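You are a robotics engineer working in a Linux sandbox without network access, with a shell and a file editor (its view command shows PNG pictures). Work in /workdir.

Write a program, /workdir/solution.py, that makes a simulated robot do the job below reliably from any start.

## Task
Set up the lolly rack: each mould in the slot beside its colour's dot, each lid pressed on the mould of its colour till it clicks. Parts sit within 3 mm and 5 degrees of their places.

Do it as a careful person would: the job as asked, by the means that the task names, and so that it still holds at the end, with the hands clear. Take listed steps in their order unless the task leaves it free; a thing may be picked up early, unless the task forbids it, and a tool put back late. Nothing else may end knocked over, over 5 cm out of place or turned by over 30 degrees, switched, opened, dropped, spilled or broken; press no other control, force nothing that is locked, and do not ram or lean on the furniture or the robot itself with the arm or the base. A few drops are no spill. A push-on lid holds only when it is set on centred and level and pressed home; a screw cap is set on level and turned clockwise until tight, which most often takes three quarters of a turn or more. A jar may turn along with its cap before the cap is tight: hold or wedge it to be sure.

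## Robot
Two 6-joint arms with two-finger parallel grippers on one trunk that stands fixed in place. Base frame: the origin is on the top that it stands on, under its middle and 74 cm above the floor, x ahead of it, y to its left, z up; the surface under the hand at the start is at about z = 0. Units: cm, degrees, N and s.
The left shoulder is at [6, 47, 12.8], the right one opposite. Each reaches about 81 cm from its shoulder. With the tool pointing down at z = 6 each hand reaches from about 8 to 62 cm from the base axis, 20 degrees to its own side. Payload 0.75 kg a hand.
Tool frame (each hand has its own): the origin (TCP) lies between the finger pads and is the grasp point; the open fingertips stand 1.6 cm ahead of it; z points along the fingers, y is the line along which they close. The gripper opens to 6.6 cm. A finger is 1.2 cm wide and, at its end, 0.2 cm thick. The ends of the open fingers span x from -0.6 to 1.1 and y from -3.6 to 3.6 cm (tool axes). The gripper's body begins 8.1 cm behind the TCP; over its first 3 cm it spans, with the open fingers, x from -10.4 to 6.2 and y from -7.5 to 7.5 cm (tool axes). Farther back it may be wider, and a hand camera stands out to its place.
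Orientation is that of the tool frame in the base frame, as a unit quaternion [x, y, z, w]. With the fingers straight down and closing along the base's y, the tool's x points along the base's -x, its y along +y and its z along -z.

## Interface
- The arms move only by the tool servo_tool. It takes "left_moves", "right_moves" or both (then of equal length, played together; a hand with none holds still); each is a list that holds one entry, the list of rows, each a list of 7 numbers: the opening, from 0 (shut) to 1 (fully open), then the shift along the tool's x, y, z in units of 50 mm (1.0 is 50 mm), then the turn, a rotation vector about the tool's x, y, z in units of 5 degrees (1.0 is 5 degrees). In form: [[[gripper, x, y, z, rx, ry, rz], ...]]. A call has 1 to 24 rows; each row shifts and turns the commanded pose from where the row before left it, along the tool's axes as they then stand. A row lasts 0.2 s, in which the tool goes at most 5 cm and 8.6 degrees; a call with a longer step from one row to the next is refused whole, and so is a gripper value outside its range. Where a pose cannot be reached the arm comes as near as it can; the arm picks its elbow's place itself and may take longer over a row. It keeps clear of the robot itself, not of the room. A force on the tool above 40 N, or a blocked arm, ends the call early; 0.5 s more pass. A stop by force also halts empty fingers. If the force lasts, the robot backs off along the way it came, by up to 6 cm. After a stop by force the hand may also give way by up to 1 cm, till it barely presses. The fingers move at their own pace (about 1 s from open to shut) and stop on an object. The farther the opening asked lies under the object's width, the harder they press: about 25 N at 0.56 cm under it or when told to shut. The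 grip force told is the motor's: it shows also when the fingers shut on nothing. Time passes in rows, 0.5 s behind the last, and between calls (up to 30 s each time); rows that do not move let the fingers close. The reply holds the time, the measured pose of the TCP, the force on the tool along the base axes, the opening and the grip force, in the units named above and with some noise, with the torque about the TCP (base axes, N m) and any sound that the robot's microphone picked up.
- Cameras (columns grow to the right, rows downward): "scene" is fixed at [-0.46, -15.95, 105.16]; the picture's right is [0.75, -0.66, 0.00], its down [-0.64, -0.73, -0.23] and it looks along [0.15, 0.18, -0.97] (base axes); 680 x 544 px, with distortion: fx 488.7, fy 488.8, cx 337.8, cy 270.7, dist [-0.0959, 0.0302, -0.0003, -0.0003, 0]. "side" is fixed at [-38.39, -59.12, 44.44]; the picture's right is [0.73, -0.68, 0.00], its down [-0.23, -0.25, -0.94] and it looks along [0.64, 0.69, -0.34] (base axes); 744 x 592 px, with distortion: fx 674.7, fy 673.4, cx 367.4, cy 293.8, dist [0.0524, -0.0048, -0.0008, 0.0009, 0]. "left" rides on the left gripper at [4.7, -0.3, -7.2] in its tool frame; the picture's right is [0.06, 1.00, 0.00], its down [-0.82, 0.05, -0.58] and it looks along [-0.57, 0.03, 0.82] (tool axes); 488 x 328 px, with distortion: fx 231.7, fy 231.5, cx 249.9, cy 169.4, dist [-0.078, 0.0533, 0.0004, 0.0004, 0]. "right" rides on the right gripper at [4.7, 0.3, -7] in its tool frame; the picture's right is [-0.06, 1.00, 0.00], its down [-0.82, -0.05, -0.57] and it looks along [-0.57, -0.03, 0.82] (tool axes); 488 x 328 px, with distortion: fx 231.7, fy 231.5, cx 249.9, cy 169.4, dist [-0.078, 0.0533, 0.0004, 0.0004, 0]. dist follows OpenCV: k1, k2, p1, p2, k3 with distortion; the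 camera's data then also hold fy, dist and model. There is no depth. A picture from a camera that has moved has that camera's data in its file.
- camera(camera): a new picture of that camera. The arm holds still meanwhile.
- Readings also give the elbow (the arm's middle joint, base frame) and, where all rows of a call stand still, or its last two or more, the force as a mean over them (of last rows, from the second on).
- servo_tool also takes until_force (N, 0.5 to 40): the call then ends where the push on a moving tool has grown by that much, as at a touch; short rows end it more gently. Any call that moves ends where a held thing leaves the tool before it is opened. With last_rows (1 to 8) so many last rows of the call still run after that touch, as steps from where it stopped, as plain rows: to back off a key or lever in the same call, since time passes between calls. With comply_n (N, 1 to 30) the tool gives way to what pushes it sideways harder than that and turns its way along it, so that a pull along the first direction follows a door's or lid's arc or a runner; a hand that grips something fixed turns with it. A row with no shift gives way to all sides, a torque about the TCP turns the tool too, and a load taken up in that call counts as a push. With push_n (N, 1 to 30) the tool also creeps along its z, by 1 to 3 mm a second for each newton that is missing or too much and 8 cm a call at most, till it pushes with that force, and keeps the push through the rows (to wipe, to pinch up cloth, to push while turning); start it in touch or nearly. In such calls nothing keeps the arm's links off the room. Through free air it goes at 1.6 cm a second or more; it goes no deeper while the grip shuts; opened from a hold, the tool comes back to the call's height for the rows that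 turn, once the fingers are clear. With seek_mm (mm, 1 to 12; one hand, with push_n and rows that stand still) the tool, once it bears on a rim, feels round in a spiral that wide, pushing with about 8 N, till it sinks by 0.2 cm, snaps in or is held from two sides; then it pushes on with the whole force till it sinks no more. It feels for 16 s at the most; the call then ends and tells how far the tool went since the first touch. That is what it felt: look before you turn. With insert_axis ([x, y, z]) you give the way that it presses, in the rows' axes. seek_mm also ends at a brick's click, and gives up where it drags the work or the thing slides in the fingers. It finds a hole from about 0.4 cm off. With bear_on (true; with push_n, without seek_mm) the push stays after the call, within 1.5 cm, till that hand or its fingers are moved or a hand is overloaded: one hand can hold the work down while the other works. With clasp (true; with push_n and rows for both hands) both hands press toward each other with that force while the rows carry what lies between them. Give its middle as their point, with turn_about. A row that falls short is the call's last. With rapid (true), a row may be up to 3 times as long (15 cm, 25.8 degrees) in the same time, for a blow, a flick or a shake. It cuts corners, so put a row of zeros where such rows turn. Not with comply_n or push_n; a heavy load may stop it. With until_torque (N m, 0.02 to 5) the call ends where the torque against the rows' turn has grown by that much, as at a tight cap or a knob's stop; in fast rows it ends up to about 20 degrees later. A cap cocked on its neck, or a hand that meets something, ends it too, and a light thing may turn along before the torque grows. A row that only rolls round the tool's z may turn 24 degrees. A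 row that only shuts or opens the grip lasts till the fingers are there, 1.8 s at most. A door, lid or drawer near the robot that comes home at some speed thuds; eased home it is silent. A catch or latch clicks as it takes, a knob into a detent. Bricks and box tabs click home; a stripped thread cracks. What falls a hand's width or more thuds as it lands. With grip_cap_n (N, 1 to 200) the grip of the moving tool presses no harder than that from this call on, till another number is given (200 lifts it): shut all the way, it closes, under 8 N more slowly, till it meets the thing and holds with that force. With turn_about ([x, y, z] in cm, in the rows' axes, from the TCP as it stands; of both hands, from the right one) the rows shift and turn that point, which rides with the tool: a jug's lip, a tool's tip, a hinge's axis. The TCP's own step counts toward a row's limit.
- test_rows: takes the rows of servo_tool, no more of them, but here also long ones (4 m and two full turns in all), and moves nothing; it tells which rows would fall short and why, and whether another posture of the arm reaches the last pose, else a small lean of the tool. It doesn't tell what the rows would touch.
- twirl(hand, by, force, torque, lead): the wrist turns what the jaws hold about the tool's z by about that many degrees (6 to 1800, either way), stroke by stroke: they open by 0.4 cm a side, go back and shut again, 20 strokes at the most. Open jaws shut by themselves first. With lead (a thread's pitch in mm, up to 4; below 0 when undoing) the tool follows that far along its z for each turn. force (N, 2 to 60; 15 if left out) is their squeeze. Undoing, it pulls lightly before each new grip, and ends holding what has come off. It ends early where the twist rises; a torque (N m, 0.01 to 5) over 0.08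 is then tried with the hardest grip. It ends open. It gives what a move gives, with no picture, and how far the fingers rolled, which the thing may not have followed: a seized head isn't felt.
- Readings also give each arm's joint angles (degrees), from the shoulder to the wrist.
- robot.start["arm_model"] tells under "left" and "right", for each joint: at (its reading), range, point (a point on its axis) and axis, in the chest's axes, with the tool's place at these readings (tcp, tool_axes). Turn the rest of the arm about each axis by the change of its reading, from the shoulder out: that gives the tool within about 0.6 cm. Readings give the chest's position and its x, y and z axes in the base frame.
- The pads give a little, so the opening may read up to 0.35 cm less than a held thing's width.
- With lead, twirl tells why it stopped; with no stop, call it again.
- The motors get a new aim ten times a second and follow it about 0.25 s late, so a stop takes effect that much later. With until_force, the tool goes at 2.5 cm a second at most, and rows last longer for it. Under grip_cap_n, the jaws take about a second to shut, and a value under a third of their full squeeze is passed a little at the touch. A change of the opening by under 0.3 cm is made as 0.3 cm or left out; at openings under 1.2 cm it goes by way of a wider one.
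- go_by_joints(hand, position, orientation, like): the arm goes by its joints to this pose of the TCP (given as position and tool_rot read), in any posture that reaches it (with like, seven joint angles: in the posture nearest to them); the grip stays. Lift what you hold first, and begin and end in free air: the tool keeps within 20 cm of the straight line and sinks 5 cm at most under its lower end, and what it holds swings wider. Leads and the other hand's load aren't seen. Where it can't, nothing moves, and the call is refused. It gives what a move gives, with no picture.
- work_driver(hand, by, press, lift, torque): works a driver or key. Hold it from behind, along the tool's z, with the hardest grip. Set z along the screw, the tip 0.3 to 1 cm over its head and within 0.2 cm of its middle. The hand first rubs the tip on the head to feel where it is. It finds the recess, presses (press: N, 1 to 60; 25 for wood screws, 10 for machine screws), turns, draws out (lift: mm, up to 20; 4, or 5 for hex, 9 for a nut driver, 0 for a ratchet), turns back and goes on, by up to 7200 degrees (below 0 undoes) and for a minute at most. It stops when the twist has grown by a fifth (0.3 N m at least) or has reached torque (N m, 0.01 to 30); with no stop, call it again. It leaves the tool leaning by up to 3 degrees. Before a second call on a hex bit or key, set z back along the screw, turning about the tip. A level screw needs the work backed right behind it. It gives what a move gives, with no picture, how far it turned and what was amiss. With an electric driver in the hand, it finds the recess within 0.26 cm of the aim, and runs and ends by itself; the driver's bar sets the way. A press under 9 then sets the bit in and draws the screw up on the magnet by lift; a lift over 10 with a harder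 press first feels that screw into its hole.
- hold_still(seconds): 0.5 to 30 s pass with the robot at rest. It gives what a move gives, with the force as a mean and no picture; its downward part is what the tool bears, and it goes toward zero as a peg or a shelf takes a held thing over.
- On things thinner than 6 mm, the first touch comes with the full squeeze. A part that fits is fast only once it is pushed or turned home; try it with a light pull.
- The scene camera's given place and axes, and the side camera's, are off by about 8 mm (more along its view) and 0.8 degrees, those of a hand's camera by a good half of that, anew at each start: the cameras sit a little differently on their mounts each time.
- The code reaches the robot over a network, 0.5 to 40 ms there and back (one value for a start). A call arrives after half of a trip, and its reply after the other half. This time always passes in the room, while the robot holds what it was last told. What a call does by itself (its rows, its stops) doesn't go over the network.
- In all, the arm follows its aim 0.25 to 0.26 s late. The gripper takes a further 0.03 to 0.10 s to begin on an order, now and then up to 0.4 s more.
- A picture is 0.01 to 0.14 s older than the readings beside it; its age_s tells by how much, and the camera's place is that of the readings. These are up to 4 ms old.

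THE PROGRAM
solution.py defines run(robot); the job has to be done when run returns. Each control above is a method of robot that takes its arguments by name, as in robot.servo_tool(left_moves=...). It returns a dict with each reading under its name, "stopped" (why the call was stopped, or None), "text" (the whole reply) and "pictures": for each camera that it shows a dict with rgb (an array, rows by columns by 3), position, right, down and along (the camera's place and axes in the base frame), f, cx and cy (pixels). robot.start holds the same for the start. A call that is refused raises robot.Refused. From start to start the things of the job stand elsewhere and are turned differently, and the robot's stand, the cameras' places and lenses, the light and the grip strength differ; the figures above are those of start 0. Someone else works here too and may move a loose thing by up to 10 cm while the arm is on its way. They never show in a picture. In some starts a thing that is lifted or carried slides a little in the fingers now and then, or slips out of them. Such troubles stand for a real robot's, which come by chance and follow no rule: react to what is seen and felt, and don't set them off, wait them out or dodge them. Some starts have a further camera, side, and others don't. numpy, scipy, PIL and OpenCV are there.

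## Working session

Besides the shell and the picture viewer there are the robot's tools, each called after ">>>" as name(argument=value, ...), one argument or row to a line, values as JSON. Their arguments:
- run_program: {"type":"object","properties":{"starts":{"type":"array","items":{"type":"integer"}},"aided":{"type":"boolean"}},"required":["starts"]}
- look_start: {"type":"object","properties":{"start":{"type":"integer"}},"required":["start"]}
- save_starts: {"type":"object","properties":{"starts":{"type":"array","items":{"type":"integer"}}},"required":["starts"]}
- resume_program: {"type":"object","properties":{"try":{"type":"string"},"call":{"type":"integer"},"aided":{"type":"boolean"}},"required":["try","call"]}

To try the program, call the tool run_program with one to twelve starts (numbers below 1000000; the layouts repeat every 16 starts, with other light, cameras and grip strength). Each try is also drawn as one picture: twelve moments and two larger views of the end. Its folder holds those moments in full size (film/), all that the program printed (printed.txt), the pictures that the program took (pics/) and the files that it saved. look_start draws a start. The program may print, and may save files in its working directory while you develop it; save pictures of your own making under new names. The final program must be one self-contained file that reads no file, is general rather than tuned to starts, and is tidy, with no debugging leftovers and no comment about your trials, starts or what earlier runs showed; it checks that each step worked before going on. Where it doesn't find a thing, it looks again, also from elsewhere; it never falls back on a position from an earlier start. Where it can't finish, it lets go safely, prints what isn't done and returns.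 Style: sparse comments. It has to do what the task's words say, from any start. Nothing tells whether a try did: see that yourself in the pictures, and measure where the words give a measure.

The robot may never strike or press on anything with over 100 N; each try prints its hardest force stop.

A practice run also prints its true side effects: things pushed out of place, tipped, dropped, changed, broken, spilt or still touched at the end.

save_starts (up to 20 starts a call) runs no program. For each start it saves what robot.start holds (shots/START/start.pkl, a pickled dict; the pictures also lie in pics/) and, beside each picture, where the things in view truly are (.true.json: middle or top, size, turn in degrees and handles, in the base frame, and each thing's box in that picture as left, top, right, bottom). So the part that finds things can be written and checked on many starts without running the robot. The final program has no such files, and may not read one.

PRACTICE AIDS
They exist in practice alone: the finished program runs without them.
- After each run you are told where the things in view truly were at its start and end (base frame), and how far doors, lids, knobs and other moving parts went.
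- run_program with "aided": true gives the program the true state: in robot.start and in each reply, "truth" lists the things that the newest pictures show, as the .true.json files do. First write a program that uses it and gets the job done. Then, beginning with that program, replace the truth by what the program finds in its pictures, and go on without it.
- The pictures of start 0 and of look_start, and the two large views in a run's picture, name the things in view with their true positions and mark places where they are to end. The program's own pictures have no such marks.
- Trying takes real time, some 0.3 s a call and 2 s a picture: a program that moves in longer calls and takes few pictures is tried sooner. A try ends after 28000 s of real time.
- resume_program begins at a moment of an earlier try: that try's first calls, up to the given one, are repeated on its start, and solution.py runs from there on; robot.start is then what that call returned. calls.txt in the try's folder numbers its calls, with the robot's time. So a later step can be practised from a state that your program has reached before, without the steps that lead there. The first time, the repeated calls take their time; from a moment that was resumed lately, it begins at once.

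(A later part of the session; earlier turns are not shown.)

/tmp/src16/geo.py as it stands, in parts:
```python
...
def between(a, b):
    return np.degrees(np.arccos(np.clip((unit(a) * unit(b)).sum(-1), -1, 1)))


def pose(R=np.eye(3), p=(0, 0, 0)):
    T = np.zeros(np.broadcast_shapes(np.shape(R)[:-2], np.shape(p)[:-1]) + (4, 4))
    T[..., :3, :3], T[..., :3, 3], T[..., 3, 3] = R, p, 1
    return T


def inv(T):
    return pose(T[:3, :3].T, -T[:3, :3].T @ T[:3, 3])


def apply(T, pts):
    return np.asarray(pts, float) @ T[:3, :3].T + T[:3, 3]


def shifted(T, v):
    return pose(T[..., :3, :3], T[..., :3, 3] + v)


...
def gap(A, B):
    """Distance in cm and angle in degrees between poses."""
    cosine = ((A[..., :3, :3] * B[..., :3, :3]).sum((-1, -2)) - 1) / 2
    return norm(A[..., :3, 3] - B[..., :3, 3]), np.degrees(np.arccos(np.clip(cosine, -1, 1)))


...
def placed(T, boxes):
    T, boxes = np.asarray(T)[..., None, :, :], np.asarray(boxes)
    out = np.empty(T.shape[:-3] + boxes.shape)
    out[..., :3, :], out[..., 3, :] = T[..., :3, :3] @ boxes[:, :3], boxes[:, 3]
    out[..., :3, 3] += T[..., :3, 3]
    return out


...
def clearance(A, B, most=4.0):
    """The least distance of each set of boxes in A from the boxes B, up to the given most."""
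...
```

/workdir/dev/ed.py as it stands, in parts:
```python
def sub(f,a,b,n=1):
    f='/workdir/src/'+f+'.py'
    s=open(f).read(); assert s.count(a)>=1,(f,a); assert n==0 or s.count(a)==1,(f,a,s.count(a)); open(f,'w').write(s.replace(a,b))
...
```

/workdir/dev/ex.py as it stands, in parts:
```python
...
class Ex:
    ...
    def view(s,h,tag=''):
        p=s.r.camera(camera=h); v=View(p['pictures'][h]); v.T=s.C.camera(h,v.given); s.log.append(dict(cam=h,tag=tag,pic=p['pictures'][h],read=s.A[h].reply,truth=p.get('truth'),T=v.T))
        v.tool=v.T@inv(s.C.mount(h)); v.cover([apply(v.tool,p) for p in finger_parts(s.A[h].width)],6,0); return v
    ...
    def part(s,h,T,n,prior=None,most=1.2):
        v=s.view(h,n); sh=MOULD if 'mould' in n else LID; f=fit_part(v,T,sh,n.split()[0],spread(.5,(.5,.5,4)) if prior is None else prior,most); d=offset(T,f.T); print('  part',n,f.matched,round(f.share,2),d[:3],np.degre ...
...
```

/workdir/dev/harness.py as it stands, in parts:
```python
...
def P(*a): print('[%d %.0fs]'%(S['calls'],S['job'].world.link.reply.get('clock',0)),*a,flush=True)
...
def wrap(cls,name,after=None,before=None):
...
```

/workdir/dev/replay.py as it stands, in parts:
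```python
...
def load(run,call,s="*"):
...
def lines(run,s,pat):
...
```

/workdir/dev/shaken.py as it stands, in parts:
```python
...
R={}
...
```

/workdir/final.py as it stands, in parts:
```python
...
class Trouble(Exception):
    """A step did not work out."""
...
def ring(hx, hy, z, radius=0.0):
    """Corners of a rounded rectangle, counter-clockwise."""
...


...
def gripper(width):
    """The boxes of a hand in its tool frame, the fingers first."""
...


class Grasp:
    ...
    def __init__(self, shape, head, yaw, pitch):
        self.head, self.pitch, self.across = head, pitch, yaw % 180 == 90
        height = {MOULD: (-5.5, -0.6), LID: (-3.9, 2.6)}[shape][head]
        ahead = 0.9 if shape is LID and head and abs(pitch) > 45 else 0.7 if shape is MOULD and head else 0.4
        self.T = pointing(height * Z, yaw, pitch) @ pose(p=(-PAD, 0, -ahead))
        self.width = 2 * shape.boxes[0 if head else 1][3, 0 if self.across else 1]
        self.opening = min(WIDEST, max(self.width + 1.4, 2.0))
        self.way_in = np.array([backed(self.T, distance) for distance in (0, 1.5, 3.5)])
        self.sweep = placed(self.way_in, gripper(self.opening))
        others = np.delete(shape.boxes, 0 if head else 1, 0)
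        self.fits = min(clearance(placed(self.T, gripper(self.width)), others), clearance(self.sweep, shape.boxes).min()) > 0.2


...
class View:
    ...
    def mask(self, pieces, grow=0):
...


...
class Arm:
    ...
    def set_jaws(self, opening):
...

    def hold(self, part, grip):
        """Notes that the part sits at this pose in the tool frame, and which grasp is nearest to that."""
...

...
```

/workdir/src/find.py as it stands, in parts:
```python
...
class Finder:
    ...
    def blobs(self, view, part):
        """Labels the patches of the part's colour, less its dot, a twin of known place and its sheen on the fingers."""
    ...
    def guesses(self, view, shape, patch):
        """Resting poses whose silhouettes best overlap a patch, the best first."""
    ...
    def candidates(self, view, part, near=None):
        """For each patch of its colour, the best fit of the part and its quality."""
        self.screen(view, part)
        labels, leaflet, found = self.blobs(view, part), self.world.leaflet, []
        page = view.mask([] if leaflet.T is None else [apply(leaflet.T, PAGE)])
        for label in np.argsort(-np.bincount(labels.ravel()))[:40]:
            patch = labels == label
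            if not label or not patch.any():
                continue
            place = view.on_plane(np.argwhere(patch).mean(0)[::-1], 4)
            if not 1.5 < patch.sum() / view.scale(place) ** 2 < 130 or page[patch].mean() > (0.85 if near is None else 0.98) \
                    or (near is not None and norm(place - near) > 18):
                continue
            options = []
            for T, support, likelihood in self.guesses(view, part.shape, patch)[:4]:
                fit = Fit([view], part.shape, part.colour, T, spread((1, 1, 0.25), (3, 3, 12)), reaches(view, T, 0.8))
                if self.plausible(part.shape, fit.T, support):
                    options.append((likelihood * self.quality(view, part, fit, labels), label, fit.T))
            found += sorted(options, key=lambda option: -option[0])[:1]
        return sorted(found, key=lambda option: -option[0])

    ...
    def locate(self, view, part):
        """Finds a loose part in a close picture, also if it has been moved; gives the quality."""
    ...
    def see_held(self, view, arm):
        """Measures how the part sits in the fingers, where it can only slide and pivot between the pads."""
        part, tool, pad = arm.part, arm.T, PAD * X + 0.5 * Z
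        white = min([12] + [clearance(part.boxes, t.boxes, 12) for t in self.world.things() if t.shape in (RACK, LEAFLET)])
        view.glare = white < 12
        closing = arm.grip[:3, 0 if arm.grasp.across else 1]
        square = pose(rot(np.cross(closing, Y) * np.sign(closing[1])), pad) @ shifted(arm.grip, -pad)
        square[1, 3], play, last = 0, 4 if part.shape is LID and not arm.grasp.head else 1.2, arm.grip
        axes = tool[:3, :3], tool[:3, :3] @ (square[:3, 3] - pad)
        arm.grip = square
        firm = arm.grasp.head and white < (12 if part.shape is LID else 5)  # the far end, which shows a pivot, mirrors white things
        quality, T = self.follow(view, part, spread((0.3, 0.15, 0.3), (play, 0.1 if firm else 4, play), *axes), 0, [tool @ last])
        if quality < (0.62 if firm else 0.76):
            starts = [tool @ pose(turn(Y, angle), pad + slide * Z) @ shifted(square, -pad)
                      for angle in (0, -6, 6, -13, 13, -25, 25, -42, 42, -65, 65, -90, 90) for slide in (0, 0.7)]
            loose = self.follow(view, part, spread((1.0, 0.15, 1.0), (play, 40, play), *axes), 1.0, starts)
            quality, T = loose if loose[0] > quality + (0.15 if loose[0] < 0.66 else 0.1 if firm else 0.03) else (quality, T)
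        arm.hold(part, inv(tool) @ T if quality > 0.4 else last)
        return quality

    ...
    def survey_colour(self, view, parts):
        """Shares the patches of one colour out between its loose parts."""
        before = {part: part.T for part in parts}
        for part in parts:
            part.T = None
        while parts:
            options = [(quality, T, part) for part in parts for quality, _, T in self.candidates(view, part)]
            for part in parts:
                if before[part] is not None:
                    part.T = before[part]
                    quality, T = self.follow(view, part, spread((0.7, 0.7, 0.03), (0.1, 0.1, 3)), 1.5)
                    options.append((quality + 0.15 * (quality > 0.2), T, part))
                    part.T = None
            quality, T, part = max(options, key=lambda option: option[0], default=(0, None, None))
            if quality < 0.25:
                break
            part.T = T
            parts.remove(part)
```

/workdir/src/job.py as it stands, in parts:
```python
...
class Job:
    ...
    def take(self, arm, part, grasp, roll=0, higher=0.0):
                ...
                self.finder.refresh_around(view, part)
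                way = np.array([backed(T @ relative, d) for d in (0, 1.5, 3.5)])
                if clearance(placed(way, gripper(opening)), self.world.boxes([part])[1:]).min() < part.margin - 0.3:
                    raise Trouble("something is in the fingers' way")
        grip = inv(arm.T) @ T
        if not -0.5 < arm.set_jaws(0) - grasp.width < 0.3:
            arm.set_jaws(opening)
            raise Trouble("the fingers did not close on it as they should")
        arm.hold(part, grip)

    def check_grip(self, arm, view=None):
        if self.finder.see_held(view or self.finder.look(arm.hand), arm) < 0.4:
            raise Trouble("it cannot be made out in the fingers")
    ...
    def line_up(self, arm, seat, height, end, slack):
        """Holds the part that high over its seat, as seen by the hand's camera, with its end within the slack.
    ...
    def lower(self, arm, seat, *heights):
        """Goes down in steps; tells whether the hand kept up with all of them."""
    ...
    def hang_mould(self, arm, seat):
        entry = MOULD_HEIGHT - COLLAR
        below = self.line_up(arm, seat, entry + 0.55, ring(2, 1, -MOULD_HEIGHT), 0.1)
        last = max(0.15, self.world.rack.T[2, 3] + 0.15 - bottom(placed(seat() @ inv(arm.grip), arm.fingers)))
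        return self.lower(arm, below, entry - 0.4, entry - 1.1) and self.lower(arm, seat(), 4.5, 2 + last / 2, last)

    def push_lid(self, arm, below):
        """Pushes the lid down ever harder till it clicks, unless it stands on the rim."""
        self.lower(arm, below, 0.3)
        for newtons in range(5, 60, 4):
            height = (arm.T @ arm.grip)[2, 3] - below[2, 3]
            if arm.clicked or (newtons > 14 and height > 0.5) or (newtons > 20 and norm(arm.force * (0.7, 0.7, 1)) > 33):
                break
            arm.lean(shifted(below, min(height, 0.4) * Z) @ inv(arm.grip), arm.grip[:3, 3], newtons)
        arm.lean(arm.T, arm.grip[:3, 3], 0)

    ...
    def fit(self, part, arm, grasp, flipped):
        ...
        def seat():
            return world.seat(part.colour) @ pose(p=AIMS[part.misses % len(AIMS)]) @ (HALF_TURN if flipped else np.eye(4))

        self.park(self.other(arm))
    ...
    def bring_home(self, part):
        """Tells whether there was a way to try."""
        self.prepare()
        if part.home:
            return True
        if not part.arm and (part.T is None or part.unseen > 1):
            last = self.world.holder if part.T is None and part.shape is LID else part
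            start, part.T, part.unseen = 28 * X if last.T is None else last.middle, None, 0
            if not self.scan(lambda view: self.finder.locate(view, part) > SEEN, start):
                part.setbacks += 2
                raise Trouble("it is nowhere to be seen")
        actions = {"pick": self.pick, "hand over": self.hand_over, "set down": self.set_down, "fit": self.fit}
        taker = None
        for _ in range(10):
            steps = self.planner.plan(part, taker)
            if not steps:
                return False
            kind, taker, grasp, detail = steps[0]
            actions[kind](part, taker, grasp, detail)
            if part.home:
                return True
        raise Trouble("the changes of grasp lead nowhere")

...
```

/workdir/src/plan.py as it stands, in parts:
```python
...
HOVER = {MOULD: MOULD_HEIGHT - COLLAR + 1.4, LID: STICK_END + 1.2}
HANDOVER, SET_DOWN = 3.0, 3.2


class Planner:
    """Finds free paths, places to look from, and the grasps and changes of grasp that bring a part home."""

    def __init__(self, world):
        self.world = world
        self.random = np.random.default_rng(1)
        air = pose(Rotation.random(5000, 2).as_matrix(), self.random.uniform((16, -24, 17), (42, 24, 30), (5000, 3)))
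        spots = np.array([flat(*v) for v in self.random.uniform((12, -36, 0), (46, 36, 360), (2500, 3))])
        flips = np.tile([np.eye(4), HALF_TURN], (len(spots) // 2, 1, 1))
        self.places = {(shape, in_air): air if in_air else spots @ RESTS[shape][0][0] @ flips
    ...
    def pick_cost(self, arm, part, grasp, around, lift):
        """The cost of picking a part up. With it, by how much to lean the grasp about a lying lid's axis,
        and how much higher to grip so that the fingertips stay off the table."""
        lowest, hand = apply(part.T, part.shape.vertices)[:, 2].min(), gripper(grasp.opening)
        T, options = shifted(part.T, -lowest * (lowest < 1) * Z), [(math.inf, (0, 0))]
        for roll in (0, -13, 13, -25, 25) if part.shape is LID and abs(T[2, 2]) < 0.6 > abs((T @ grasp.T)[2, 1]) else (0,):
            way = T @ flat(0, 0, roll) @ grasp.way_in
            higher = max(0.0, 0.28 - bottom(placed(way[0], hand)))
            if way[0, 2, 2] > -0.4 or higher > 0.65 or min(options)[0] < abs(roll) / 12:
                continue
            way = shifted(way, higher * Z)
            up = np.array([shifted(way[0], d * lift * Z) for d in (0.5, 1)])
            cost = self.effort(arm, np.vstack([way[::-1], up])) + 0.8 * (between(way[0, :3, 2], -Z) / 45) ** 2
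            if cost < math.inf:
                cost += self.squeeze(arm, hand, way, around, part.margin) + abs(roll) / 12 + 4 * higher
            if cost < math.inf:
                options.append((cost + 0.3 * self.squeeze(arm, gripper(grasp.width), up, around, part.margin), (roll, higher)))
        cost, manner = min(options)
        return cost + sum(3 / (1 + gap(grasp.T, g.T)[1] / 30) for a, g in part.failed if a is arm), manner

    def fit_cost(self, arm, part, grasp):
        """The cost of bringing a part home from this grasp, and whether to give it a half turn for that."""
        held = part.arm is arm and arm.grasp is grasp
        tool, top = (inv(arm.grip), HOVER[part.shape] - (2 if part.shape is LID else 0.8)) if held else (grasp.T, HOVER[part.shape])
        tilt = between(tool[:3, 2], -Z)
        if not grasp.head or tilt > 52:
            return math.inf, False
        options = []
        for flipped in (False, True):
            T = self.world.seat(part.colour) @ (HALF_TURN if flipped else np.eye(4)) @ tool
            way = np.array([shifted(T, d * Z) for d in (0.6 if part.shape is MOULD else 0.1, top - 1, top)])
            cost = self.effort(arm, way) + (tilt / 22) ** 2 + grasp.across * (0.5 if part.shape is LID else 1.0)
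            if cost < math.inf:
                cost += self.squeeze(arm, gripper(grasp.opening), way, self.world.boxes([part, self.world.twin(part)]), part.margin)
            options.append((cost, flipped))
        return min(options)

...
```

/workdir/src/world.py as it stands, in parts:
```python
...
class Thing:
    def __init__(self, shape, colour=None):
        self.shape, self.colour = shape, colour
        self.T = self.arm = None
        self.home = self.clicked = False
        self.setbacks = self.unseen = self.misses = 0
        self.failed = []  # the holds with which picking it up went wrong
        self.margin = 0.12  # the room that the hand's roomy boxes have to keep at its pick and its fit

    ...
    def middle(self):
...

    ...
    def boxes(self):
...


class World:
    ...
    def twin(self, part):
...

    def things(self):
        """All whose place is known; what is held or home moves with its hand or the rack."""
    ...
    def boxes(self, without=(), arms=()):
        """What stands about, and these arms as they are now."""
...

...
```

```bash
cd /workdir; rm -rf src_prev; cp -r src src_prev; cat dev/ed.py; grep -n "def clearance" -A14 src/geo.py; cat > dev/e1.py <<'E'
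from ed import *
sub('shapes','''        self.width = 2 * shape.boxes[0 if head else 1][3, 0 if self.across else 1]
''','''        taper = 0.95 if shape is MOULD and not head else 1
        self.width = 2 * taper * shape.boxes[0 if head else 1][3, 0 if self.across else 1]
''')
sub('find','view.glare = white < 12','view.glare = arm.grasp.head and white < 12')
sub('find','''            options = []
            for T, support, likelihood in self.guesses(view, part.shape, patch)[:4]:
''','''            options, guesses = [], self.guesses(view, part.shape, patch)[:4]
            if twin.home and view.mask(part.shape.at(twin.T), 2)[patch].mean() > 0.3:
                guesses.append((twin.T, RACK, 1.15))
            for T, support, likelihood in guesses:
''')
sub('find','labels, leaflet, found = self.blobs(view, part), self.world.leaflet, []','labels, leaflet, twin, found = self.blobs(view, part), self.world.leaflet, self.world.twin(part), []')
sub('find','''        before = {part: part.T for part in parts}
''','''        before = {p: p.T for p in parts if p.T is not None and clearance(p.boxes, self.world.boxes([p])) < 1}  # not what fell
''')
sub('find','if before[part] is not None:','if part in before:')
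sub('world','''        self.failed = []  # the holds with which picking it up went wrong
''','''        self.failed, self.awkward = [], []  # holds with which picking it up went wrong, and that proved no good for the fit
        self.drift = np.zeros(3)  # how it strayed on its way down to the slot
''')
sub('plan','''class Planner:
''','''def likeness(arm, grasp, holds):
    return sum(1 / (1 + gap(grasp.T, g.T)[1] / 30) for a, g in holds if a is arm)


class Planner:
''')
sub('plan','return cost + sum(3 / (1 + gap(grasp.T, g.T)[1] / 30) for a, g in part.failed if a is arm), manner','return cost + 3 * likeness(arm, grasp, part.failed), manner')
between('plan','''        held = part.arm is arm and arm.grasp is grasp
''','''        tilt = between''','''        held, hover = part.arm is arm and arm.grasp is grasp, HOVER[part.shape]
        if held:
            tool, heights = inv(arm.grip), (0.1, hover - 3, hover - 2) if part.shape is LID else (FREE_FALL, hover - 1.8, hover - 0.8)
        else:
            tool, heights = grasp.T, (0.1 if part.shape is LID else 0.6, hover - 1, hover)
''')
sub('plan','way = np.array([shifted(T, d * Z) for d in (0.6 if part.shape is MOULD else 0.1, top - 1, top)])','way = shifted(T, np.outer(heights, Z))')
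sub('plan','options.append((cost, flipped))','options.append((cost + (0 if held else 3 * likeness(arm, grasp, part.awkward)), flipped))')
sub('plan','HANDOVER, SET_DOWN = 3.0, 3.2\n','HANDOVER, SET_DOWN = 3.0, 3.2\nFREE_FALL = 1.2  # how far a mould may be left to slide into its slot\n')
between('job','''        entry = MOULD_HEIGHT - COLLAR
''','''    def push_lid''','''        entry, part = MOULD_HEIGHT - COLLAR, arm.part
        below = self.line_up(arm, seat, entry + 0.55, ring(2, 1, -MOULD_HEIGHT), 0.1)
        free = self.lower(arm, below, entry - 0.4)
        drift = apply(arm.T @ arm.grip, -MOULD_HEIGHT * Z) - apply(below, -MOULD_HEIGHT * Z)
        if not (free and self.lower(arm, below, entry - 1.1)):
            part.drift = np.clip(drift, -0.3, 0.3) * (1, 1, 0)
            return False
        heights = np.linspace(0.15, FREE_FALL, 8)
        hands = placed(shifted(seat() @ inv(arm.grip), np.outer(heights, Z)), gripper(arm.grasp.opening))
        last = min([FREE_FALL, *heights[clearance(hands, self.world.boxes([part])) > 0.12]])
        return self.lower(arm, seat(), 4.5, 2 + last / 2, last)

''')
sub('job','''            return world.seat(part.colour) @ pose(p=AIMS[part.misses % len(AIMS)]) @ (HALF_TURN if flipped else np.eye(4))
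''','''            T = world.seat(part.colour) @ pose(p=AIMS[part.misses % len(AIMS)]) @ (HALF_TURN if flipped else np.eye(4))
            return shifted(T, -0.65 * part.drift)
''')
sub('job','''        arm.hold(part, grip)

    def check_grip''','''        arm.hold(part, grip)
        part.drift = np.zeros(3)

    def check_grip''')
sub('job','''        taker = None
        for _ in range(10):
''','''        taker, ready = None, False
        for _ in range(10):
''')
sub('job','''            actions[kind](part, taker, grasp, detail)
            if part.home:
                return True
''','''            if ready and part.arm and kind != "fit":
                part.awkward.append((part.arm, part.arm.grasp))
            actions[kind](part, taker, grasp, detail)
            if part.home:
                return True
            ready = len(steps) == 2
''')
E
cd dev; python3 e1.py; diff -r ../src_prev ../src -x __pycache__ | head -150
```

```text
def sub(f,a,b,n=1):
    f='/workdir/src/'+f+'.py'
    s=open(f).read(); assert s.count(a)>=1,(f,a); assert n==0 or s.count(a)==1,(f,a,s.count(a)); open(f,'w').write(s.replace(a,b))
def between(f,a,b,new):
    f='/workdir/src/'+f+'.py'
    s=open(f).read(); i=s.index(a); j=s.index(b,i) if b else len(s); open(f,'w').write(s[:i]+new+s[j:])
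150:def clearance(A, B, most=4.0):
151-    """The least distance of each set of boxes in A from the boxes B, up to the given most."""
152-    each = A.reshape(-1, 4, 4)
153-    local = each[:, :3, 3] @ B[:, :3, :3] - B[:, None, :3, 3] @ B[:, :3, :3]
154-    j, i = np.nonzero(norm(np.maximum(np.abs(local) - B[:, None, 3, :3], 0)) - norm(each[:, 3, :3]) < most)
155-    least = np.full(len(each), float(most))
156-    np.minimum.at(least, i, separation(each[i], B[j]))
157-    return least.reshape(A.shape[:-2]).min(-1)
158-
159-
160-def hidden(eye, pts, boxes):
161-    """Whether a box stands between the eye and each point."""
162-    start = (eye - boxes[:, None, :3, 3]) @ boxes[:, :3, :3]
163-    way = (pts - eye) @ boxes[:, :3, :3] + 1e-9
164-    t0, t1 = (-boxes[:, None, 3, :3] - start) / way, (boxes[:, None, 3, :3] - start) / way
diff -r -x __pycache__ ../src_prev/find.py ../src/find.py
198c198
<         labels, leaflet, found = self.blobs(view, part), self.world.leaflet, []
---
>         labels, leaflet, twin, found = self.blobs(view, part), self.world.leaflet, self.world.twin(part), []
208,209c208,211
<             options = []
<             for T, support, likelihood in self.guesses(view, part.shape, patch)[:4]:
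---
>             options, guesses = [], self.guesses(view, part.shape, patch)[:4]
>             if twin.home and view.mask(part.shape.at(twin.T), 2)[patch].mean() > 0.3:
>                 guesses.append((twin.T, RACK, 1.15))
>             for T, support, likelihood in guesses:
257c259
<         view.glare = white < 12
---
>         view.glare = arm.grasp.head and white < 12
299c301
<         before = {part: part.T for part in parts}
---
>         before = {p: p.T for p in parts if p.T is not None and clearance(p.boxes, self.world.boxes([p])) < 1}  # not what fell
305c307
<                 if before[part] is not None:
---
>                 if part in before:
diff -r -x __pycache__ ../src_prev/job.py ../src/job.py
122a123
>         part.drift = np.zeros(3)
223c224
<         entry = MOULD_HEIGHT - COLLAR
---
>         entry, part = MOULD_HEIGHT - COLLAR, arm.part
225,226c226,234
<         last = max(0.15, self.world.rack.T[2, 3] + 0.15 - bottom(placed(seat() @ inv(arm.grip), arm.fingers)))
<         return self.lower(arm, below, entry - 0.4, entry - 1.1) and self.lower(arm, seat(), 4.5, 2 + last / 2, last)
---
>         free = self.lower(arm, below, entry - 0.4)
>         drift = apply(arm.T @ arm.grip, -MOULD_HEIGHT * Z) - apply(below, -MOULD_HEIGHT * Z)
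>         if not (free and self.lower(arm, below, entry - 1.1)):
>             part.drift = np.clip(drift, -0.3, 0.3) * (1, 1, 0)
>             return False
>         heights = np.linspace(0.15, FREE_FALL, 8)
>         hands = placed(shifted(seat() @ inv(arm.grip), np.outer(heights, Z)), gripper(arm.grasp.opening))
>         last = min([FREE_FALL, *heights[clearance(hands, self.world.boxes([part])) > 0.12]])
>         return self.lower(arm, seat(), 4.5, 2 + last / 2, last)
254c262,263
<             return world.seat(part.colour) @ pose(p=AIMS[part.misses % len(AIMS)]) @ (HALF_TURN if flipped else np.eye(4))
---
>             T = world.seat(part.colour) @ pose(p=AIMS[part.misses % len(AIMS)]) @ (HALF_TURN if flipped else np.eye(4))
>             return shifted(T, -0.65 * part.drift)
333c342
<         taker = None
---
>         taker, ready = None, False
338a348,349
>             if ready and part.arm and kind != "fit":
>                 part.awkward.append((part.arm, part.arm.grasp))
341a353
>             ready = len(steps) == 2
diff -r -x __pycache__ ../src_prev/plan.py ../src/plan.py
5a6,10
> FREE_FALL = 1.2  # how far a mould may be left to slide into its slot
> 
> 
> def likeness(arm, grasp, holds):
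>     return sum(1 / (1 + gap(grasp.T, g.T)[1] / 30) for a, g in holds if a is arm)
115c120
<         return cost + sum(3 / (1 + gap(grasp.T, g.T)[1] / 30) for a, g in part.failed if a is arm), manner
---
>         return cost + 3 * likeness(arm, grasp, part.failed), manner
119,120c124,128
<         held = part.arm is arm and arm.grasp is grasp
<         tool, top = (inv(arm.grip), HOVER[part.shape] - (2 if part.shape is LID else 0.8)) if held else (grasp.T, HOVER[part.shape])
---
>         held, hover = part.arm is arm and arm.grasp is grasp, HOVER[part.shape]
>         if held:
>             tool, heights = inv(arm.grip), (0.1, hover - 3, hover - 2) if part.shape is LID else (FREE_FALL, hover - 1.8, hover - 0.8)
>         else:
>             tool, heights = grasp.T, (0.1 if part.shape is LID else 0.6, hover - 1, hover)
127c135
<             way = np.array([shifted(T, d * Z) for d in (0.6 if part.shape is MOULD else 0.1, top - 1, top)])
---
>             way = shifted(T, np.outer(heights, Z))
131c139
<             options.append((cost, flipped))
---
>             options.append((cost + (0 if held else 3 * likeness(arm, grasp, part.awkward)), flipped))
diff -r -x __pycache__ ../src_prev/shapes.py ../src/shapes.py
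94c94,95
<         self.width = 2 * shape.boxes[0 if head else 1][3, 0 if self.across else 1]
---
>         taper = 0.95 if shape is MOULD and not head else 1
>         self.width = 2 * taper * shape.boxes[0 if head else 1][3, 0 if self.across else 1]
diff -r -x __pycache__ ../src_prev/world.py ../src/world.py
10c10,11
<         self.failed = []  # the holds with which picking it up went wrong
---
>         self.failed, self.awkward = [], []  # holds with which picking it up went wrong, and that proved no good for the fit
>         self.drift = np.zeros(3)  # how it strayed on its way down to the slot
```

```bash
cd /workdir/dev; cat > lq.py <<'E'
from replay import *
J,W,v=load(19,173,65); print('held',J.finder.see_held(v,W.arms['right']))
for call in (422,425,427,429,450,453,456,459,462,465,468,471,474):
    J,W,v=load(19,call,75); lid=W.lids['red']
    if v.name=='scene':
        J.finder.survey_colour(v,[lid]); print(call,'scene',lid.T is not None and lid.middle); continue
    if call>440: lid.T=None
    q=J.finder.locate(v,lid); print(call,'%.2f'%q,lid.T is not None and lid.middle.round(1))
# negatives: moulds at home without lids
n=0
for s in (64,66,67,69):
  for call,l in lines(19,s,r'rack (left|right) True')[14::4]:
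    try: J,W,v=load(19,call,s)
    except Exception: continue
    for c in COLOURS:
        lid=W.lids[c]
        if W.moulds[c].home and not lid.home and not lid.arm:
            W.things(); n+=1
            for q,_,T in J.finder.candidates(v,lid):
                if q>0.3 and gap(T,W.seat(c))[0]<3: print('false',s,call,c,'%.2f'%q)
print(n)
E
python3 lq.py; cat >> shaken.py <<'E'
def b_lower(s,arm,seat,*h):
    if arm.part.shape is LID and h[0]==5.4 and R.get('loose',0)<1 and R['g'].random()<0.15:
        R['loose']=1; P('FAKE slip over the mould',arm.part); arm.set_jaws(arm.width+1.5); arm.set_jaws(0); raise Trouble('fake slip')
wrap(Job,'lower',None,b_lower)
E
cat ../solution.py
```

```text
held 0.6621313475323141
422 scene False
425 0.01 [25.2  1.1 20.5]
427 1.05 [23.1  0.2  8.7]
429 0.98 [23.2  0.1  8.5]
450 0.92 [23.2  0.   8.6]
453 0.00 False
456 0.00 False
459 0.00 False
462 0.00 False
465 0.00 False
468 0.00 False
471 0.00 False
474 0.99 [23.3 -0.2  8.8]
57
import sys; sys.path[:0]=['/workdir/src','/workdir/dev']
from shaken import run
```

>>> run_program(
  starts=[80,81,82,83,84,85,86,87,88,89,91,92],
  aided=true,
)

```text
start 80: the program ran to its end; ended at 732 s after 480 calls; force stops 0; side effects: none; picture: runs/020_start80/film.png
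truly, at the start (base frame, cm): lolly rack middle [30.2, 3.4, 4.1], turned 112.0 degrees; red mould middle [35.2, 36.5, 4.4], turned 84.0 degrees; yellow mould middle [35.4, 25.1, 4.4], turned 31.0 degrees; green mould middle [25.0, 25.8, 4.4], turned -119.0 degrees; blue mould middle [20.7, 36.1, 4.4], turned 38.0 degrees; red lid middle [37.4, -32.8, 6.8], turned -81.0 degrees; yellow lid middle [19.3, -28.9, 1.8], turned -50.0 degrees; green lid middle [41.5, -20.7, 1.8], turned 96.0 degrees; blue lid middle [30.6, -22.6, 1.8], turned -57.0 degrees; lid holder middle [34.4, -33.3, 3.4], turned -81.0 degrees; leaflet middle [61.1, -0.1, 13.3], turned -94.0 degrees
truly, at the end (base frame, cm): lolly rack middle [30.0, 3.5, 4.1], turned 111.0 degrees; red mould middle [34.4, 0.4, 5.0], turned 111.0 degrees; yellow mould middle [31.1, 8.9, 5.0], turned -69.0 degrees; green mould middle [28.8, -1.8, 5.0], turned -69.0 degrees; blue mould middle [25.7, 6.7, 5.0], turned -69.0 degrees; red lid middle [34.4, 0.4, 8.9], turned -69.0 degrees; yellow lid middle [31.1, 8.9, 8.9], turned 112.0 degrees; green lid middle [28.8, -1.8, 8.9], turned 111.0 degrees; blue lid middle [25.7, 6.7, 8.9], turned 111.0 degrees; lid holder middle [34.4, -33.3, 3.4], turned -81.0 degrees
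5 -0.2   0.09]
[480 732s] survey  
The rack is set up.
.........................................................................................................................................................................................................................................................................................................................................................................................................................................................................................................................................................................................................................................................................................................................................................................................................................................................................................................................................................................................................................................................................................................................................................................................................................................................................................................................................................................................................................................................................................................................................................................................................................................................................................................................................................................................................................................................................................................................................................................................................................................................................................................................................................................................................................................................................................................................................................................................................................................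.......................................................
[480 732s] END real 895s cpu 58s setbacks 2

start 81: the program ran to its end; ended at 1086 s after 685 calls; force stops 0; side effects: none; picture: runs/020_start81/film.png
truly, at the start (base frame, cm): lolly rack middle [25.5, -3.8, 4.1], turned -13.0 degrees; red mould middle [20.7, 26.6, 4.4], turned -155.0 degrees; yellow mould middle [36.2, 24.5, 4.4], turned 92.0 degrees; green mould middle [16.4, 20.2, 4.4], turned 165.0 degrees; blue mould middle [20.1, 39.1, 4.4], turned 50.0 degrees; red lid middle [42.4, -31.0, 6.8], turned -81.0 degrees; yellow lid middle [24.1, -37.6, 1.8], turned 149.0 degrees; green lid middle [48.7, -37.8, 1.8], turned -92.0 degrees; blue lid middle [35.0, -24.6, 1.8], turned 72.0 degrees; lid holder middle [39.5, -31.5, 3.4], turned -81.0 degrees; leaflet middle [52.1, 7.0, 13.3], turned -84.0 degrees
truly, at the end (base frame, cm): lolly rack middle [25.4, -3.7, 4.1], turned -13.0 degrees; red mould middle [20.4, -5.7, 5.0], turned -13.0 degrees; yellow mould middle [29.1, -7.6, 5.0], turned -13.0 degrees; green mould middle [21.7, 0.3, 5.0], turned 167.0 degrees; blue mould middle [30.4, -1.7, 5.0], turned 167.0 degrees; red lid middle [20.4, -5.7, 8.9], turned -13.0 degrees; yellow lid middle [29.1, -7.6, 8.9], turned -12.0 degrees; green lid middle [21.7, 0.3, 8.9], turned 167.0 degrees; blue lid middle [30.4, -1.7, 8.9], turned 167.0 degrees; lid holder middle [39.5, -31.5, 3.4], turned -81.0 degrees
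0.01  0.03]
[685 1086s] survey  
The rack is set up.
...........................................................................................................................................................................................................................................................................................................................................................................................................................................................................................................................................................................................................................................................................................................................................................................................................................................................................................................................................................................................................................................................................................................................................................................................................................................................................................................................................................................................................................................................................................................................................................................................................................................................................................................................................................................................................................................................................................................................................................................................................................................................................................................................................................................................................................................................................................................................................................................................................................................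.....................................................
[685 1086s] END real 1226s cpu 79s setbacks 5

start 82: the program ran to its end; ended at 904 s after 578 calls; force stops 0; side effects: none; picture: runs/020_start82/film.png
truly, at the start (base frame, cm): lolly rack middle [30.3, 4.5, 4.1], turned 33.0 degrees; red mould middle [32.4, 43.0, 4.4], turned -154.0 degrees; yellow mould middle [39.1, 25.1, 4.4], turned -94.0 degrees; green mould middle [8.6, 8.5, 4.4], turned 0.0 degrees; blue mould middle [29.1, 22.9, 4.4], turned 54.0 degrees; red lid middle [35.4, -42.6, 1.8], turned -112.0 degrees; yellow lid middle [26.7, -16.3, 1.8], turned 28.0 degrees; green lid middle [47.0, -30.6, 1.8], turned 34.0 degrees; blue lid middle [22.8, -48.3, 1.8], turned -17.0 degrees; lid holder middle [29.3, -34.7, 3.4], turned -92.0 degrees; leaflet middle [57.0, -4.4, 13.3], turned -92.0 degrees
truly, at the end (base frame, cm): lolly rack middle [30.3, 4.6, 4.1], turned 33.0 degrees; red mould middle [28.1, -0.4, 5.0], turned 33.0 degrees; yellow mould middle [35.8, 4.6, 5.0], turned 33.0 degrees; green mould middle [24.9, 4.7, 5.0], turned -147.0 degrees; blue mould middle [32.4, 9.6, 5.0], turned -147.0 degrees; red lid middle [28.1, -0.4, 8.9], turned -146.0 degrees; yellow lid middle [35.8, 4.6, 8.9], turned -148.0 degrees; green lid middle [24.9, 4.7, 8.9], turned -147.0 degrees; blue lid middle [32.4, 9.6, 8.9], turned -148.0 degrees; lid holder middle [29.3, -34.7, 3.4], turned -92.0 degrees
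  0.03 -0.07]
[578 904s] survey  
The rack is set up.
..........................................................................................................................................................................................................................................................................................................................................................................................................................................................................................................................................................................................................................................................................................................................................................................................................................................................................................................................................................................................................................................................................................................................................................................................................................................................................................................................................................................................................................................................................................................................................................................................................................................................................................................................................................................................................................................................................................................................................................................................................................................................................................................................................................................................................................................................................................................................................................................................................................................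......................................................
[578 904s] END real 1042s cpu 70s setbacks 2

start 83: the program ran to its end; ended at 710 s after 461 calls; force stops 0; side effects: none; picture: runs/020_start83/film.png
truly, at the start (base frame, cm): lolly rack middle [24.0, 6.0, 4.1], turned -103.0 degrees; red mould middle [28.3, 36.0, 4.4], turned -100.0 degrees; yellow mould middle [31.1, 24.1, 4.4], turned -26.0 degrees; green mould middle [22.5, 25.4, 4.4], turned -98.0 degrees; blue mould middle [20.2, 34.2, 4.4], turned 100.0 degrees; red lid middle [15.8, -26.1, 6.8], turned -89.0 degrees; yellow lid middle [18.9, -11.9, 1.8], turned 107.0 degrees; green lid middle [29.7, -20.4, 1.8], turned -108.0 degrees; blue lid middle [9.8, -26.2, 6.8], turned -89.0 degrees; leaflet middle [50.3, 9.1, 13.3], turned -81.0 degrees; lid holder middle [12.8, -26.1, 3.4], turned -89.0 degrees
truly, at the end (base frame, cm): lolly rack middle [24.0, 6.0, 4.1], turned -103.0 degrees; red mould middle [22.2, 11.1, 5.0], turned -103.0 degrees; yellow mould middle [20.0, 2.4, 5.0], turned -103.0 degrees; green mould middle [27.9, 9.7, 5.0], turned -103.0 degrees; blue mould middle [25.9, 0.9, 5.0], turned 77.0 degrees; red lid middle [22.2, 11.1, 8.9], turned -104.0 degrees; yellow lid middle [20.0, 2.4, 8.9], turned 77.0 degrees; green lid middle [27.9, 9.7, 8.9], turned 77.0 degrees; blue lid middle [25.9, 0.9, 8.9], turned -104.0 degrees; lid holder middle [12.8, -26.1, 3.4], turned -89.0 degrees
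4  0.02 -0.08]
[461 710s] survey  
The rack is set up.
.........................................................................................................................................................................................................................................................................................................................................................................................................................................................................................................................................................................................................................................................................................................................................................................................................................................................................................................................................................................................................................................................................................................................................................................................................................................................................................................................................................................................................................................................................................................................................................................................................................................................................................................................................................................................................................................................................................................................................................................................................................................................................................................................................................................................................................................................................................................................................................................................................................................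.......................................................
[461 710s] END real 837s cpu 58s setbacks 2

start 84: the program ran to its end; ended at 947 s after 585 calls; force stops 0; side effects: none; picture: runs/020_start84/film.png
truly, at the start (base frame, cm): lolly rack middle [32.8, 3.6, 4.1], turned -141.0 degrees; red mould middle [35.0, 33.7, 4.4], turned -118.0 degrees; yellow mould middle [42.6, 23.5, 4.4], turned 52.0 degrees; green mould middle [18.7, 25.3, 4.4], turned 129.0 degrees; blue mould middle [24.8, 49.0, 4.4], turned -40.0 degrees; red lid middle [35.5, -21.1, 1.8], turned -137.0 degrees; yellow lid middle [13.7, -29.6, 1.8], turned -142.0 degrees; green lid middle [41.4, -28.4, 1.8], turned 170.0 degrees; blue lid middle [26.9, -18.0, 1.8], turned 55.0 degrees; lid holder middle [25.7, -25.7, 3.4], turned -110.0 degrees; leaflet middle [59.9, 10.8, 13.3], turned -90.0 degrees
truly, at the end (base frame, cm): lolly rack middle [32.7, 3.7, 4.1], turned -141.0 degrees; red mould middle [34.4, 8.9, 5.0], turned 39.0 degrees; yellow mould middle [27.3, 3.3, 5.0], turned -141.0 degrees; green mould middle [38.0, 4.2, 5.0], turned 39.0 degrees; blue mould middle [31.0, -1.5, 5.0], turned -141.0 degrees; red lid middle [34.4, 8.9, 8.9], turned -141.0 degrees; yellow lid middle [27.3, 3.3, 8.9], turned 39.0 degrees; green lid middle [38.0, 4.2, 8.9], turned 37.0 degrees; blue lid middle [31.0, -1.5, 8.9], turned 39.0 degrees; lid holder middle [25.7, -25.7, 3.4], turned -110.0 degrees
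 -0.09  0.13]
[585 947s] survey  
The rack is set up.
..........................................................................................................................................................................................................................................................................................................................................................................................................................................................................................................................................................................................................................................................................................................................................................................................................................................................................................................................................................................................................................................................................................................................................................................................................................................................................................................................................................................................................................................................................................................................................................................................................................................................................................................................................................................................................................................................................................................................................................................................................................................................................................................................................................................................................................................................................................................................................................................................................................................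......................................................
[585 947s] END real 1144s cpu 94s setbacks 6

start 85: the program ran to its end; ended at 939 s after 597 calls; force stops 0; side effects: none; picture: runs/020_start85/film.png
truly, at the start (base frame, cm): lolly rack middle [29.1, -4.2, 4.1], turned 112.0 degrees; red mould middle [29.3, 31.9, 4.4], turned -31.0 degrees; yellow mould middle [36.0, 14.4, 4.4], turned 177.0 degrees; green mould middle [8.3, 10.4, 4.4], turned -130.0 degrees; blue mould middle [26.1, 43.4, 4.4], turned -33.0 degrees; red lid middle [32.1, -23.4, 1.8], turned -63.0 degrees; yellow lid middle [18.1, -23.1, 1.8], turned -66.0 degrees; green lid middle [44.8, -39.9, 1.8], turned 174.0 degrees; blue lid middle [24.9, -45.1, 1.8], turned -120.0 degrees; lid holder middle [27.2, -31.0, 3.4], turned -93.0 degrees; leaflet middle [52.8, -7.4, 13.3], turned -92.0 degrees
truly, at the end (base frame, cm): lolly rack middle [29.0, -4.1, 4.1], turned 112.0 degrees; red mould middle [33.4, -7.0, 5.0], turned -68.0 degrees; yellow mould middle [30.0, 1.3, 5.0], turned 112.0 degrees; green mould middle [27.8, -9.3, 5.0], turned -68.0 degrees; blue mould middle [24.5, -1.0, 5.0], turned -68.0 degrees; red lid middle [33.4, -7.0, 8.9], turned -67.0 degrees; yellow lid middle [30.0, 1.3, 8.9], turned 112.0 degrees; green lid middle [27.8, -9.3, 8.9], turned -68.0 degrees; blue lid middle [24.5, -1.0, 8.9], turned 113.0 degrees; lid holder middle [27.2, -31.0, 3.4], turned -92.0 degrees
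 0. 0. 0. 0.]
[597 939s] survey  
The rack is set up.
..........................................................................................................................................................................................................................................................................................................................................................................................................................................................................................................................................................................................................................................................................................................................................................................................................................................................................................................................................................................................................................................................................................................................................................................................................................................................................................................................................................................................................................................................................................................................................................................................................................................................................................................................................................................................................................................................................................................................................................................................................................................................................................................................................................................................................................................................................................................................................................................................................................................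......................................................
[597 939s] END real 1099s cpu 82s setbacks 3

start 86: the program ran to its end; ended at 879 s after 536 calls; force stops 0; side effects: none; picture: runs/020_start86/film.png
truly, at the start (base frame, cm): lolly rack middle [21.0, -6.9, 4.1], turned 8.0 degrees; red mould middle [34.6, 39.8, 4.4], turned -38.0 degrees; yellow mould middle [46.0, 10.8, 4.4], turned -87.0 degrees; green mould middle [23.0, 10.5, 4.4], turned -61.0 degrees; blue mould middle [33.2, 16.4, 4.4], turned -94.0 degrees; red lid middle [30.2, -35.8, 1.8], turned -101.0 degrees; yellow lid middle [14.3, -20.5, 1.8], turned -49.0 degrees; green lid middle [39.7, -33.6, 1.8], turned -35.0 degrees; blue lid middle [24.7, -19.5, 1.8], turned 49.0 degrees; lid holder middle [27.8, -28.7, 3.4], turned -78.0 degrees; leaflet middle [62.8, -4.5, 13.3], turned -90.0 degrees
truly, at the end (base frame, cm): lolly rack middle [21.0, -6.7, 4.1], turned 8.0 degrees; red mould middle [17.0, -10.2, 5.0], turned -172.0 degrees; yellow mould middle [25.8, -8.9, 5.0], turned -172.0 degrees; green mould middle [16.0, -4.4, 5.0], turned 8.0 degrees; blue mould middle [25.1, -3.1, 5.0], turned -172.0 degrees; red lid middle [17.0, -10.2, 8.9], turned 8.0 degrees; yellow lid middle [25.8, -8.9, 8.9], turned -172.0 degrees; green lid middle [16.0, -4.4, 8.9], turned -173.0 degrees; blue lid middle [25.1, -3.1, 8.9], turned -174.0 degrees; lid holder middle [27.8, -28.7, 3.4], turned -78.0 degrees
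 -0.03 -0.14]
[536 879s] survey  
The rack is set up.
..........................................................................................................................................................................................................................................................................................................................................................................................................................................................................................................................................................................................................................................................................................................................................................................................................................................................................................................................................................................................................................................................................................................................................................................................................................................................................................................................................................................................................................................................................................................................................................................................................................................................................................................................................................................................................................................................................................................................................................................................................................................................................................................................................................................................................................................................................................................................................................................................................................................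......................................................
[536 879s] END real 1035s cpu 83s setbacks 5

start 87: the program ran to its end; ended at 784 s after 505 calls; force stops 0; side effects: none; picture: runs/020_start87/film.png
truly, at the start (base frame, cm): lolly rack middle [25.5, 6.8, 4.1], turned -102.0 degrees; red mould middle [42.0, 27.6, 4.4], turned -79.0 degrees; yellow mould middle [35.6, 34.0, 4.4], turned -104.0 degrees; green mould middle [30.0, 26.0, 4.4], turned -161.0 degrees; blue mould middle [20.4, 34.4, 4.4], turned -49.0 degrees; red lid middle [42.6, -16.4, 1.8], turned -122.0 degrees; yellow lid middle [22.9, -18.7, 1.8], turned 115.0 degrees; green lid middle [46.5, -7.4, 1.8], turned -120.0 degrees; blue lid middle [30.7, -19.3, 1.8], turned 85.0 degrees; lid holder middle [37.9, -25.9, 3.4], turned -82.0 degrees; leaflet middle [60.3, 8.5, 13.3], turned -82.0 degrees
truly, at the end (base frame, cm): lolly rack middle [25.5, 6.8, 4.1], turned -102.0 degrees; red mould middle [23.6, 11.8, 5.0], turned -102.0 degrees; yellow mould middle [21.6, 3.2, 5.0], turned -103.0 degrees; green mould middle [29.3, 10.7, 5.0], turned 78.0 degrees; blue mould middle [27.4, 1.9, 5.0], turned -102.0 degrees; red lid middle [23.6, 11.8, 8.9], turned 78.0 degrees; yellow lid middle [21.6, 3.2, 8.9], turned -102.0 degrees; green lid middle [29.3, 10.7, 8.9], turned 78.0 degrees; blue lid middle [27.4, 1.9, 8.9], turned 78.0 degrees; lid holder middle [37.9, -25.9, 3.4], turned -82.0 degrees
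2  0.01  0.25]
[505 784s] survey  
The rack is set up.
.........................................................................................................................................................................................................................................................................................................................................................................................................................................................................................................................................................................................................................................................................................................................................................................................................................................................................................................................................................................................................................................................................................................................................................................................................................................................................................................................................................................................................................................................................................................................................................................................................................................................................................................................................................................................................................................................................................................................................................................................................................................................................................................................................................................................................................................................................................................................................................................................................................................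.......................................................
[505 784s] END real 937s cpu 69s setbacks 3

start 88: the program ran to its end; ended at 893 s after 577 calls; force stops 0; side effects: none; picture: runs/020_start88/film.png
truly, at the start (base frame, cm): lolly rack middle [24.1, -10.9, 4.1], turned 175.0 degrees; red mould middle [35.4, 28.2, 4.4], turned -172.0 degrees; yellow mould middle [26.5, 9.2, 4.4], turned 37.0 degrees; green mould middle [15.3, 9.2, 4.4], turned 180.0 degrees; blue mould middle [36.9, 17.0, 4.4], turned -89.0 degrees; red lid middle [38.9, -28.8, 1.8], turned 26.0 degrees; yellow lid middle [26.6, -46.5, 6.6], turned -168.0 degrees; green lid middle [55.2, -42.9, 1.8], turned -25.0 degrees; blue lid middle [33.2, -39.3, 6.7], turned 52.0 degrees; lid holder middle [39.5, -43.6, 3.4], turned -86.0 degrees
truly, at the end (base frame, cm): lolly rack middle [24.1, -10.5, 4.1], turned 175.0 degrees; red mould middle [28.7, -7.8, 5.0], turned -5.0 degrees; yellow mould middle [19.8, -7.1, 5.0], turned 175.0 degrees; green mould middle [28.3, -14.0, 5.0], turned 175.0 degrees; blue mould middle [19.4, -13.1, 5.0], turned -5.0 degrees; red lid middle [28.7, -7.8, 8.9], turned -6.0 degrees; yellow lid middle [19.8, -7.1, 8.9], turned 174.0 degrees; green lid middle [28.3, -14.0, 8.9], turned 174.0 degrees; blue lid middle [19.4, -13.1, 8.9], turned -5.0 degrees; lid holder middle [39.5, -43.6, 3.4], turned -86.0 degrees
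 -0.08 -0.03]
[577 893s] survey  
The rack is set up.
..........................................................................................................................................................................................................................................................................................................................................................................................................................................................................................................................................................................................................................................................................................................................................................................................................................................................................................................................................................................................................................................................................................................................................................................................................................................................................................................................................................................................................................................................................................................................................................................................................................................................................................................................................................................................................................................................................................................................................................................................................................................................................................................................................................................................................................................................................................................................................................................................................................................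......................................................
[577 893s] END real 1045s cpu 76s setbacks 6

start 89: the program ran to its end; ended at 1167 s after 782 calls; force stops 0; side effects: none; picture: runs/020_start89/film.png
truly, at the start (base frame, cm): lolly rack middle [25.6, 17.6, 4.1], turned -15.0 degrees; red mould middle [52.4, 37.6, 4.4], turned 139.0 degrees; yellow mould middle [26.8, 33.7, 4.4], turned 30.0 degrees; green mould middle [16.1, 31.2, 4.4], turned 140.0 degrees; blue mould middle [32.1, 54.2, 4.4], turned -108.0 degrees; red lid middle [23.9, -7.9, 1.8], turned 26.0 degrees; yellow lid middle [25.1, -35.8, 1.8], turned -90.0 degrees; green lid middle [38.9, -25.0, 6.7], turned -139.0 degrees; blue lid middle [19.0, -20.5, 1.8], turned -89.0 degrees; lid holder middle [26.6, -26.3, 3.4], turned -62.0 degrees; leaflet middle [58.4, 4.1, 13.3], turned -100.0 degrees
truly, at the end (base frame, cm): lolly rack middle [25.6, 17.6, 4.1], turned -15.0 degrees; red mould middle [20.4, 15.9, 5.0], turned 165.0 degrees; yellow mould middle [29.1, 13.5, 5.0], turned -15.0 degrees; green mould middle [22.0, 21.7, 5.0], turned 165.0 degrees; blue mould middle [30.7, 19.3, 5.0], turned 164.0 degrees; red lid middle [20.4, 15.9, 8.9], turned -15.0 degrees; yellow lid middle [29.1, 13.5, 8.9], turned -14.0 degrees; green lid middle [22.0, 21.7, 8.9], turned 165.0 degrees; blue lid middle [30.7, 19.3, 8.9], turned -15.0 degrees; lid holder middle [26.6, -26.3, 3.4], turned -62.0 degrees
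0.    0.12]
[782 1166s] survey  
The rack is set up.
...........................................................................................................................................................................................................................................................................................................................................................................................................................................................................................................................................................................................................................................................................................................................................................................................................................................................................................................................................................................................................................................................................................................................................................................................................................................................................................................................................................................................................................................................................................................................................................................................................................................................................................................................................................................................................................................................................................................................................................................................................................................................................................................................................................................................................................................................................................................................................................................................................................................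.....................................................
[782 1166s] END real 1295s cpu 78s setbacks 9

start 91: the program ran to its end; ended at 794 s after 518 calls; force stops 0; side effects: none; picture: runs/020_start91/film.png
truly, at the start (base frame, cm): lolly rack middle [28.1, 1.9, 4.1], turned -16.0 degrees; red mould middle [41.2, 45.5, 4.4], turned -52.0 degrees; yellow mould middle [48.2, 24.6, 4.4], turned 63.0 degrees; green mould middle [31.1, 19.6, 4.4], turned -173.0 degrees; blue mould middle [23.7, 31.6, 4.4], turned 95.0 degrees; red lid middle [33.5, -19.4, 1.8], turned 138.0 degrees; yellow lid middle [24.7, -17.0, 1.8], turned -85.0 degrees; green lid middle [49.0, -27.5, 1.8], turned 163.0 degrees; blue lid middle [31.3, -32.9, 6.8], turned -90.0 degrees; lid holder middle [34.3, -32.8, 3.4], turned -90.0 degrees; leaflet middle [60.9, -1.7, 13.3], turned -90.0 degrees
truly, at the end (base frame, cm): lolly rack middle [28.0, 1.8, 4.1], turned -16.0 degrees; red mould middle [22.8, 0.2, 5.0], turned -16.0 degrees; yellow mould middle [31.5, -2.3, 5.0], turned -16.0 degrees; green mould middle [24.6, 5.9, 5.0], turned 164.0 degrees; blue mould middle [33.2, 3.4, 5.0], turned -16.0 degrees; red lid middle [22.8, 0.2, 8.9], turned 164.0 degrees; yellow lid middle [31.5, -2.3, 8.9], turned -15.0 degrees; green lid middle [24.6, 5.9, 8.9], turned 165.0 degrees; blue lid middle [33.2, 3.4, 8.9], turned -15.0 degrees; lid holder middle [34.3, -32.8, 3.4], turned -90.0 degrees
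1 -0.    0.05]
[518 794s] survey  
The rack is set up.
.........................................................................................................................................................................................................................................................................................................................................................................................................................................................................................................................................................................................................................................................................................................................................................................................................................................................................................................................................................................................................................................................................................................................................................................................................................................................................................................................................................................................................................................................................................................................................................................................................................................................................................................................................................................................................................................................................................................................................................................................................................................................................................................................................................................................................................................................................................................................................................................................................................................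.......................................................
[518 794s] END real 944s cpu 67s setbacks 3

start 92: the program ran to its end; ended at 897 s after 561 calls; force stops 0; side effects: none; picture: runs/020_start92/film.png
truly, at the start (base frame, cm): lolly rack middle [26.9, -11.0, 4.1], turned 128.0 degrees; red mould middle [50.4, 21.5, 4.4], turned -174.0 degrees; yellow mould middle [22.0, 8.3, 4.4], turned -92.0 degrees; green mould middle [29.6, 22.0, 4.4], turned -53.0 degrees; blue mould middle [19.7, 35.5, 4.4], turned 108.0 degrees; red lid middle [38.6, -33.1, 6.5], turned 80.0 degrees; yellow lid middle [17.0, -31.3, 1.8], turned 176.0 degrees; green lid middle [48.6, -40.8, 1.8], turned 136.0 degrees; blue lid middle [30.7, -46.3, 1.8], turned 78.0 degrees; lid holder middle [33.9, -38.4, 3.4], turned -92.0 degrees; leaflet middle [59.1, -3.6, 13.3], turned -92.0 degrees
truly, at the end (base frame, cm): lolly rack middle [26.9, -10.8, 4.1], turned 128.0 degrees; red mould middle [32.1, -12.5, 5.0], turned -52.0 degrees; yellow mould middle [26.4, -5.4, 5.0], turned -52.0 degrees; green mould middle [27.3, -16.2, 5.0], turned -52.0 degrees; blue mould middle [21.7, -9.1, 5.0], turned 128.0 degrees; red lid middle [43.9, -24.2, 1.8], turned 173.0 degrees; yellow lid middle [26.4, -5.4, 8.9], turned 128.0 degrees; green lid middle [27.3, -16.2, 8.9], turned 128.0 degrees; blue lid middle [21.7, -9.1, 8.9], turned 129.0 degrees; lid holder middle [33.9, -38.4, 3.4], turned -92.0 degrees
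3/9 rl:44,-25/102 
Not in place: red mould, red lid.
...........................................................................................................................................................................................................................................................................................................................................................................................................................................................................................................................................................................................................................................................................................................................................................................................................................................................................................................................................................................................................................................................................................................................................................................................................................................................................................................................................................................................................................................................................................................................................................................................................................................................................................................................................................................................................................................................................................................................................................................................................................................................................................................................................................................................................................................................................................................................................................................................................................................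.....................................................
[561 897s] END real 1058s cpu 88s setbacks 11
```

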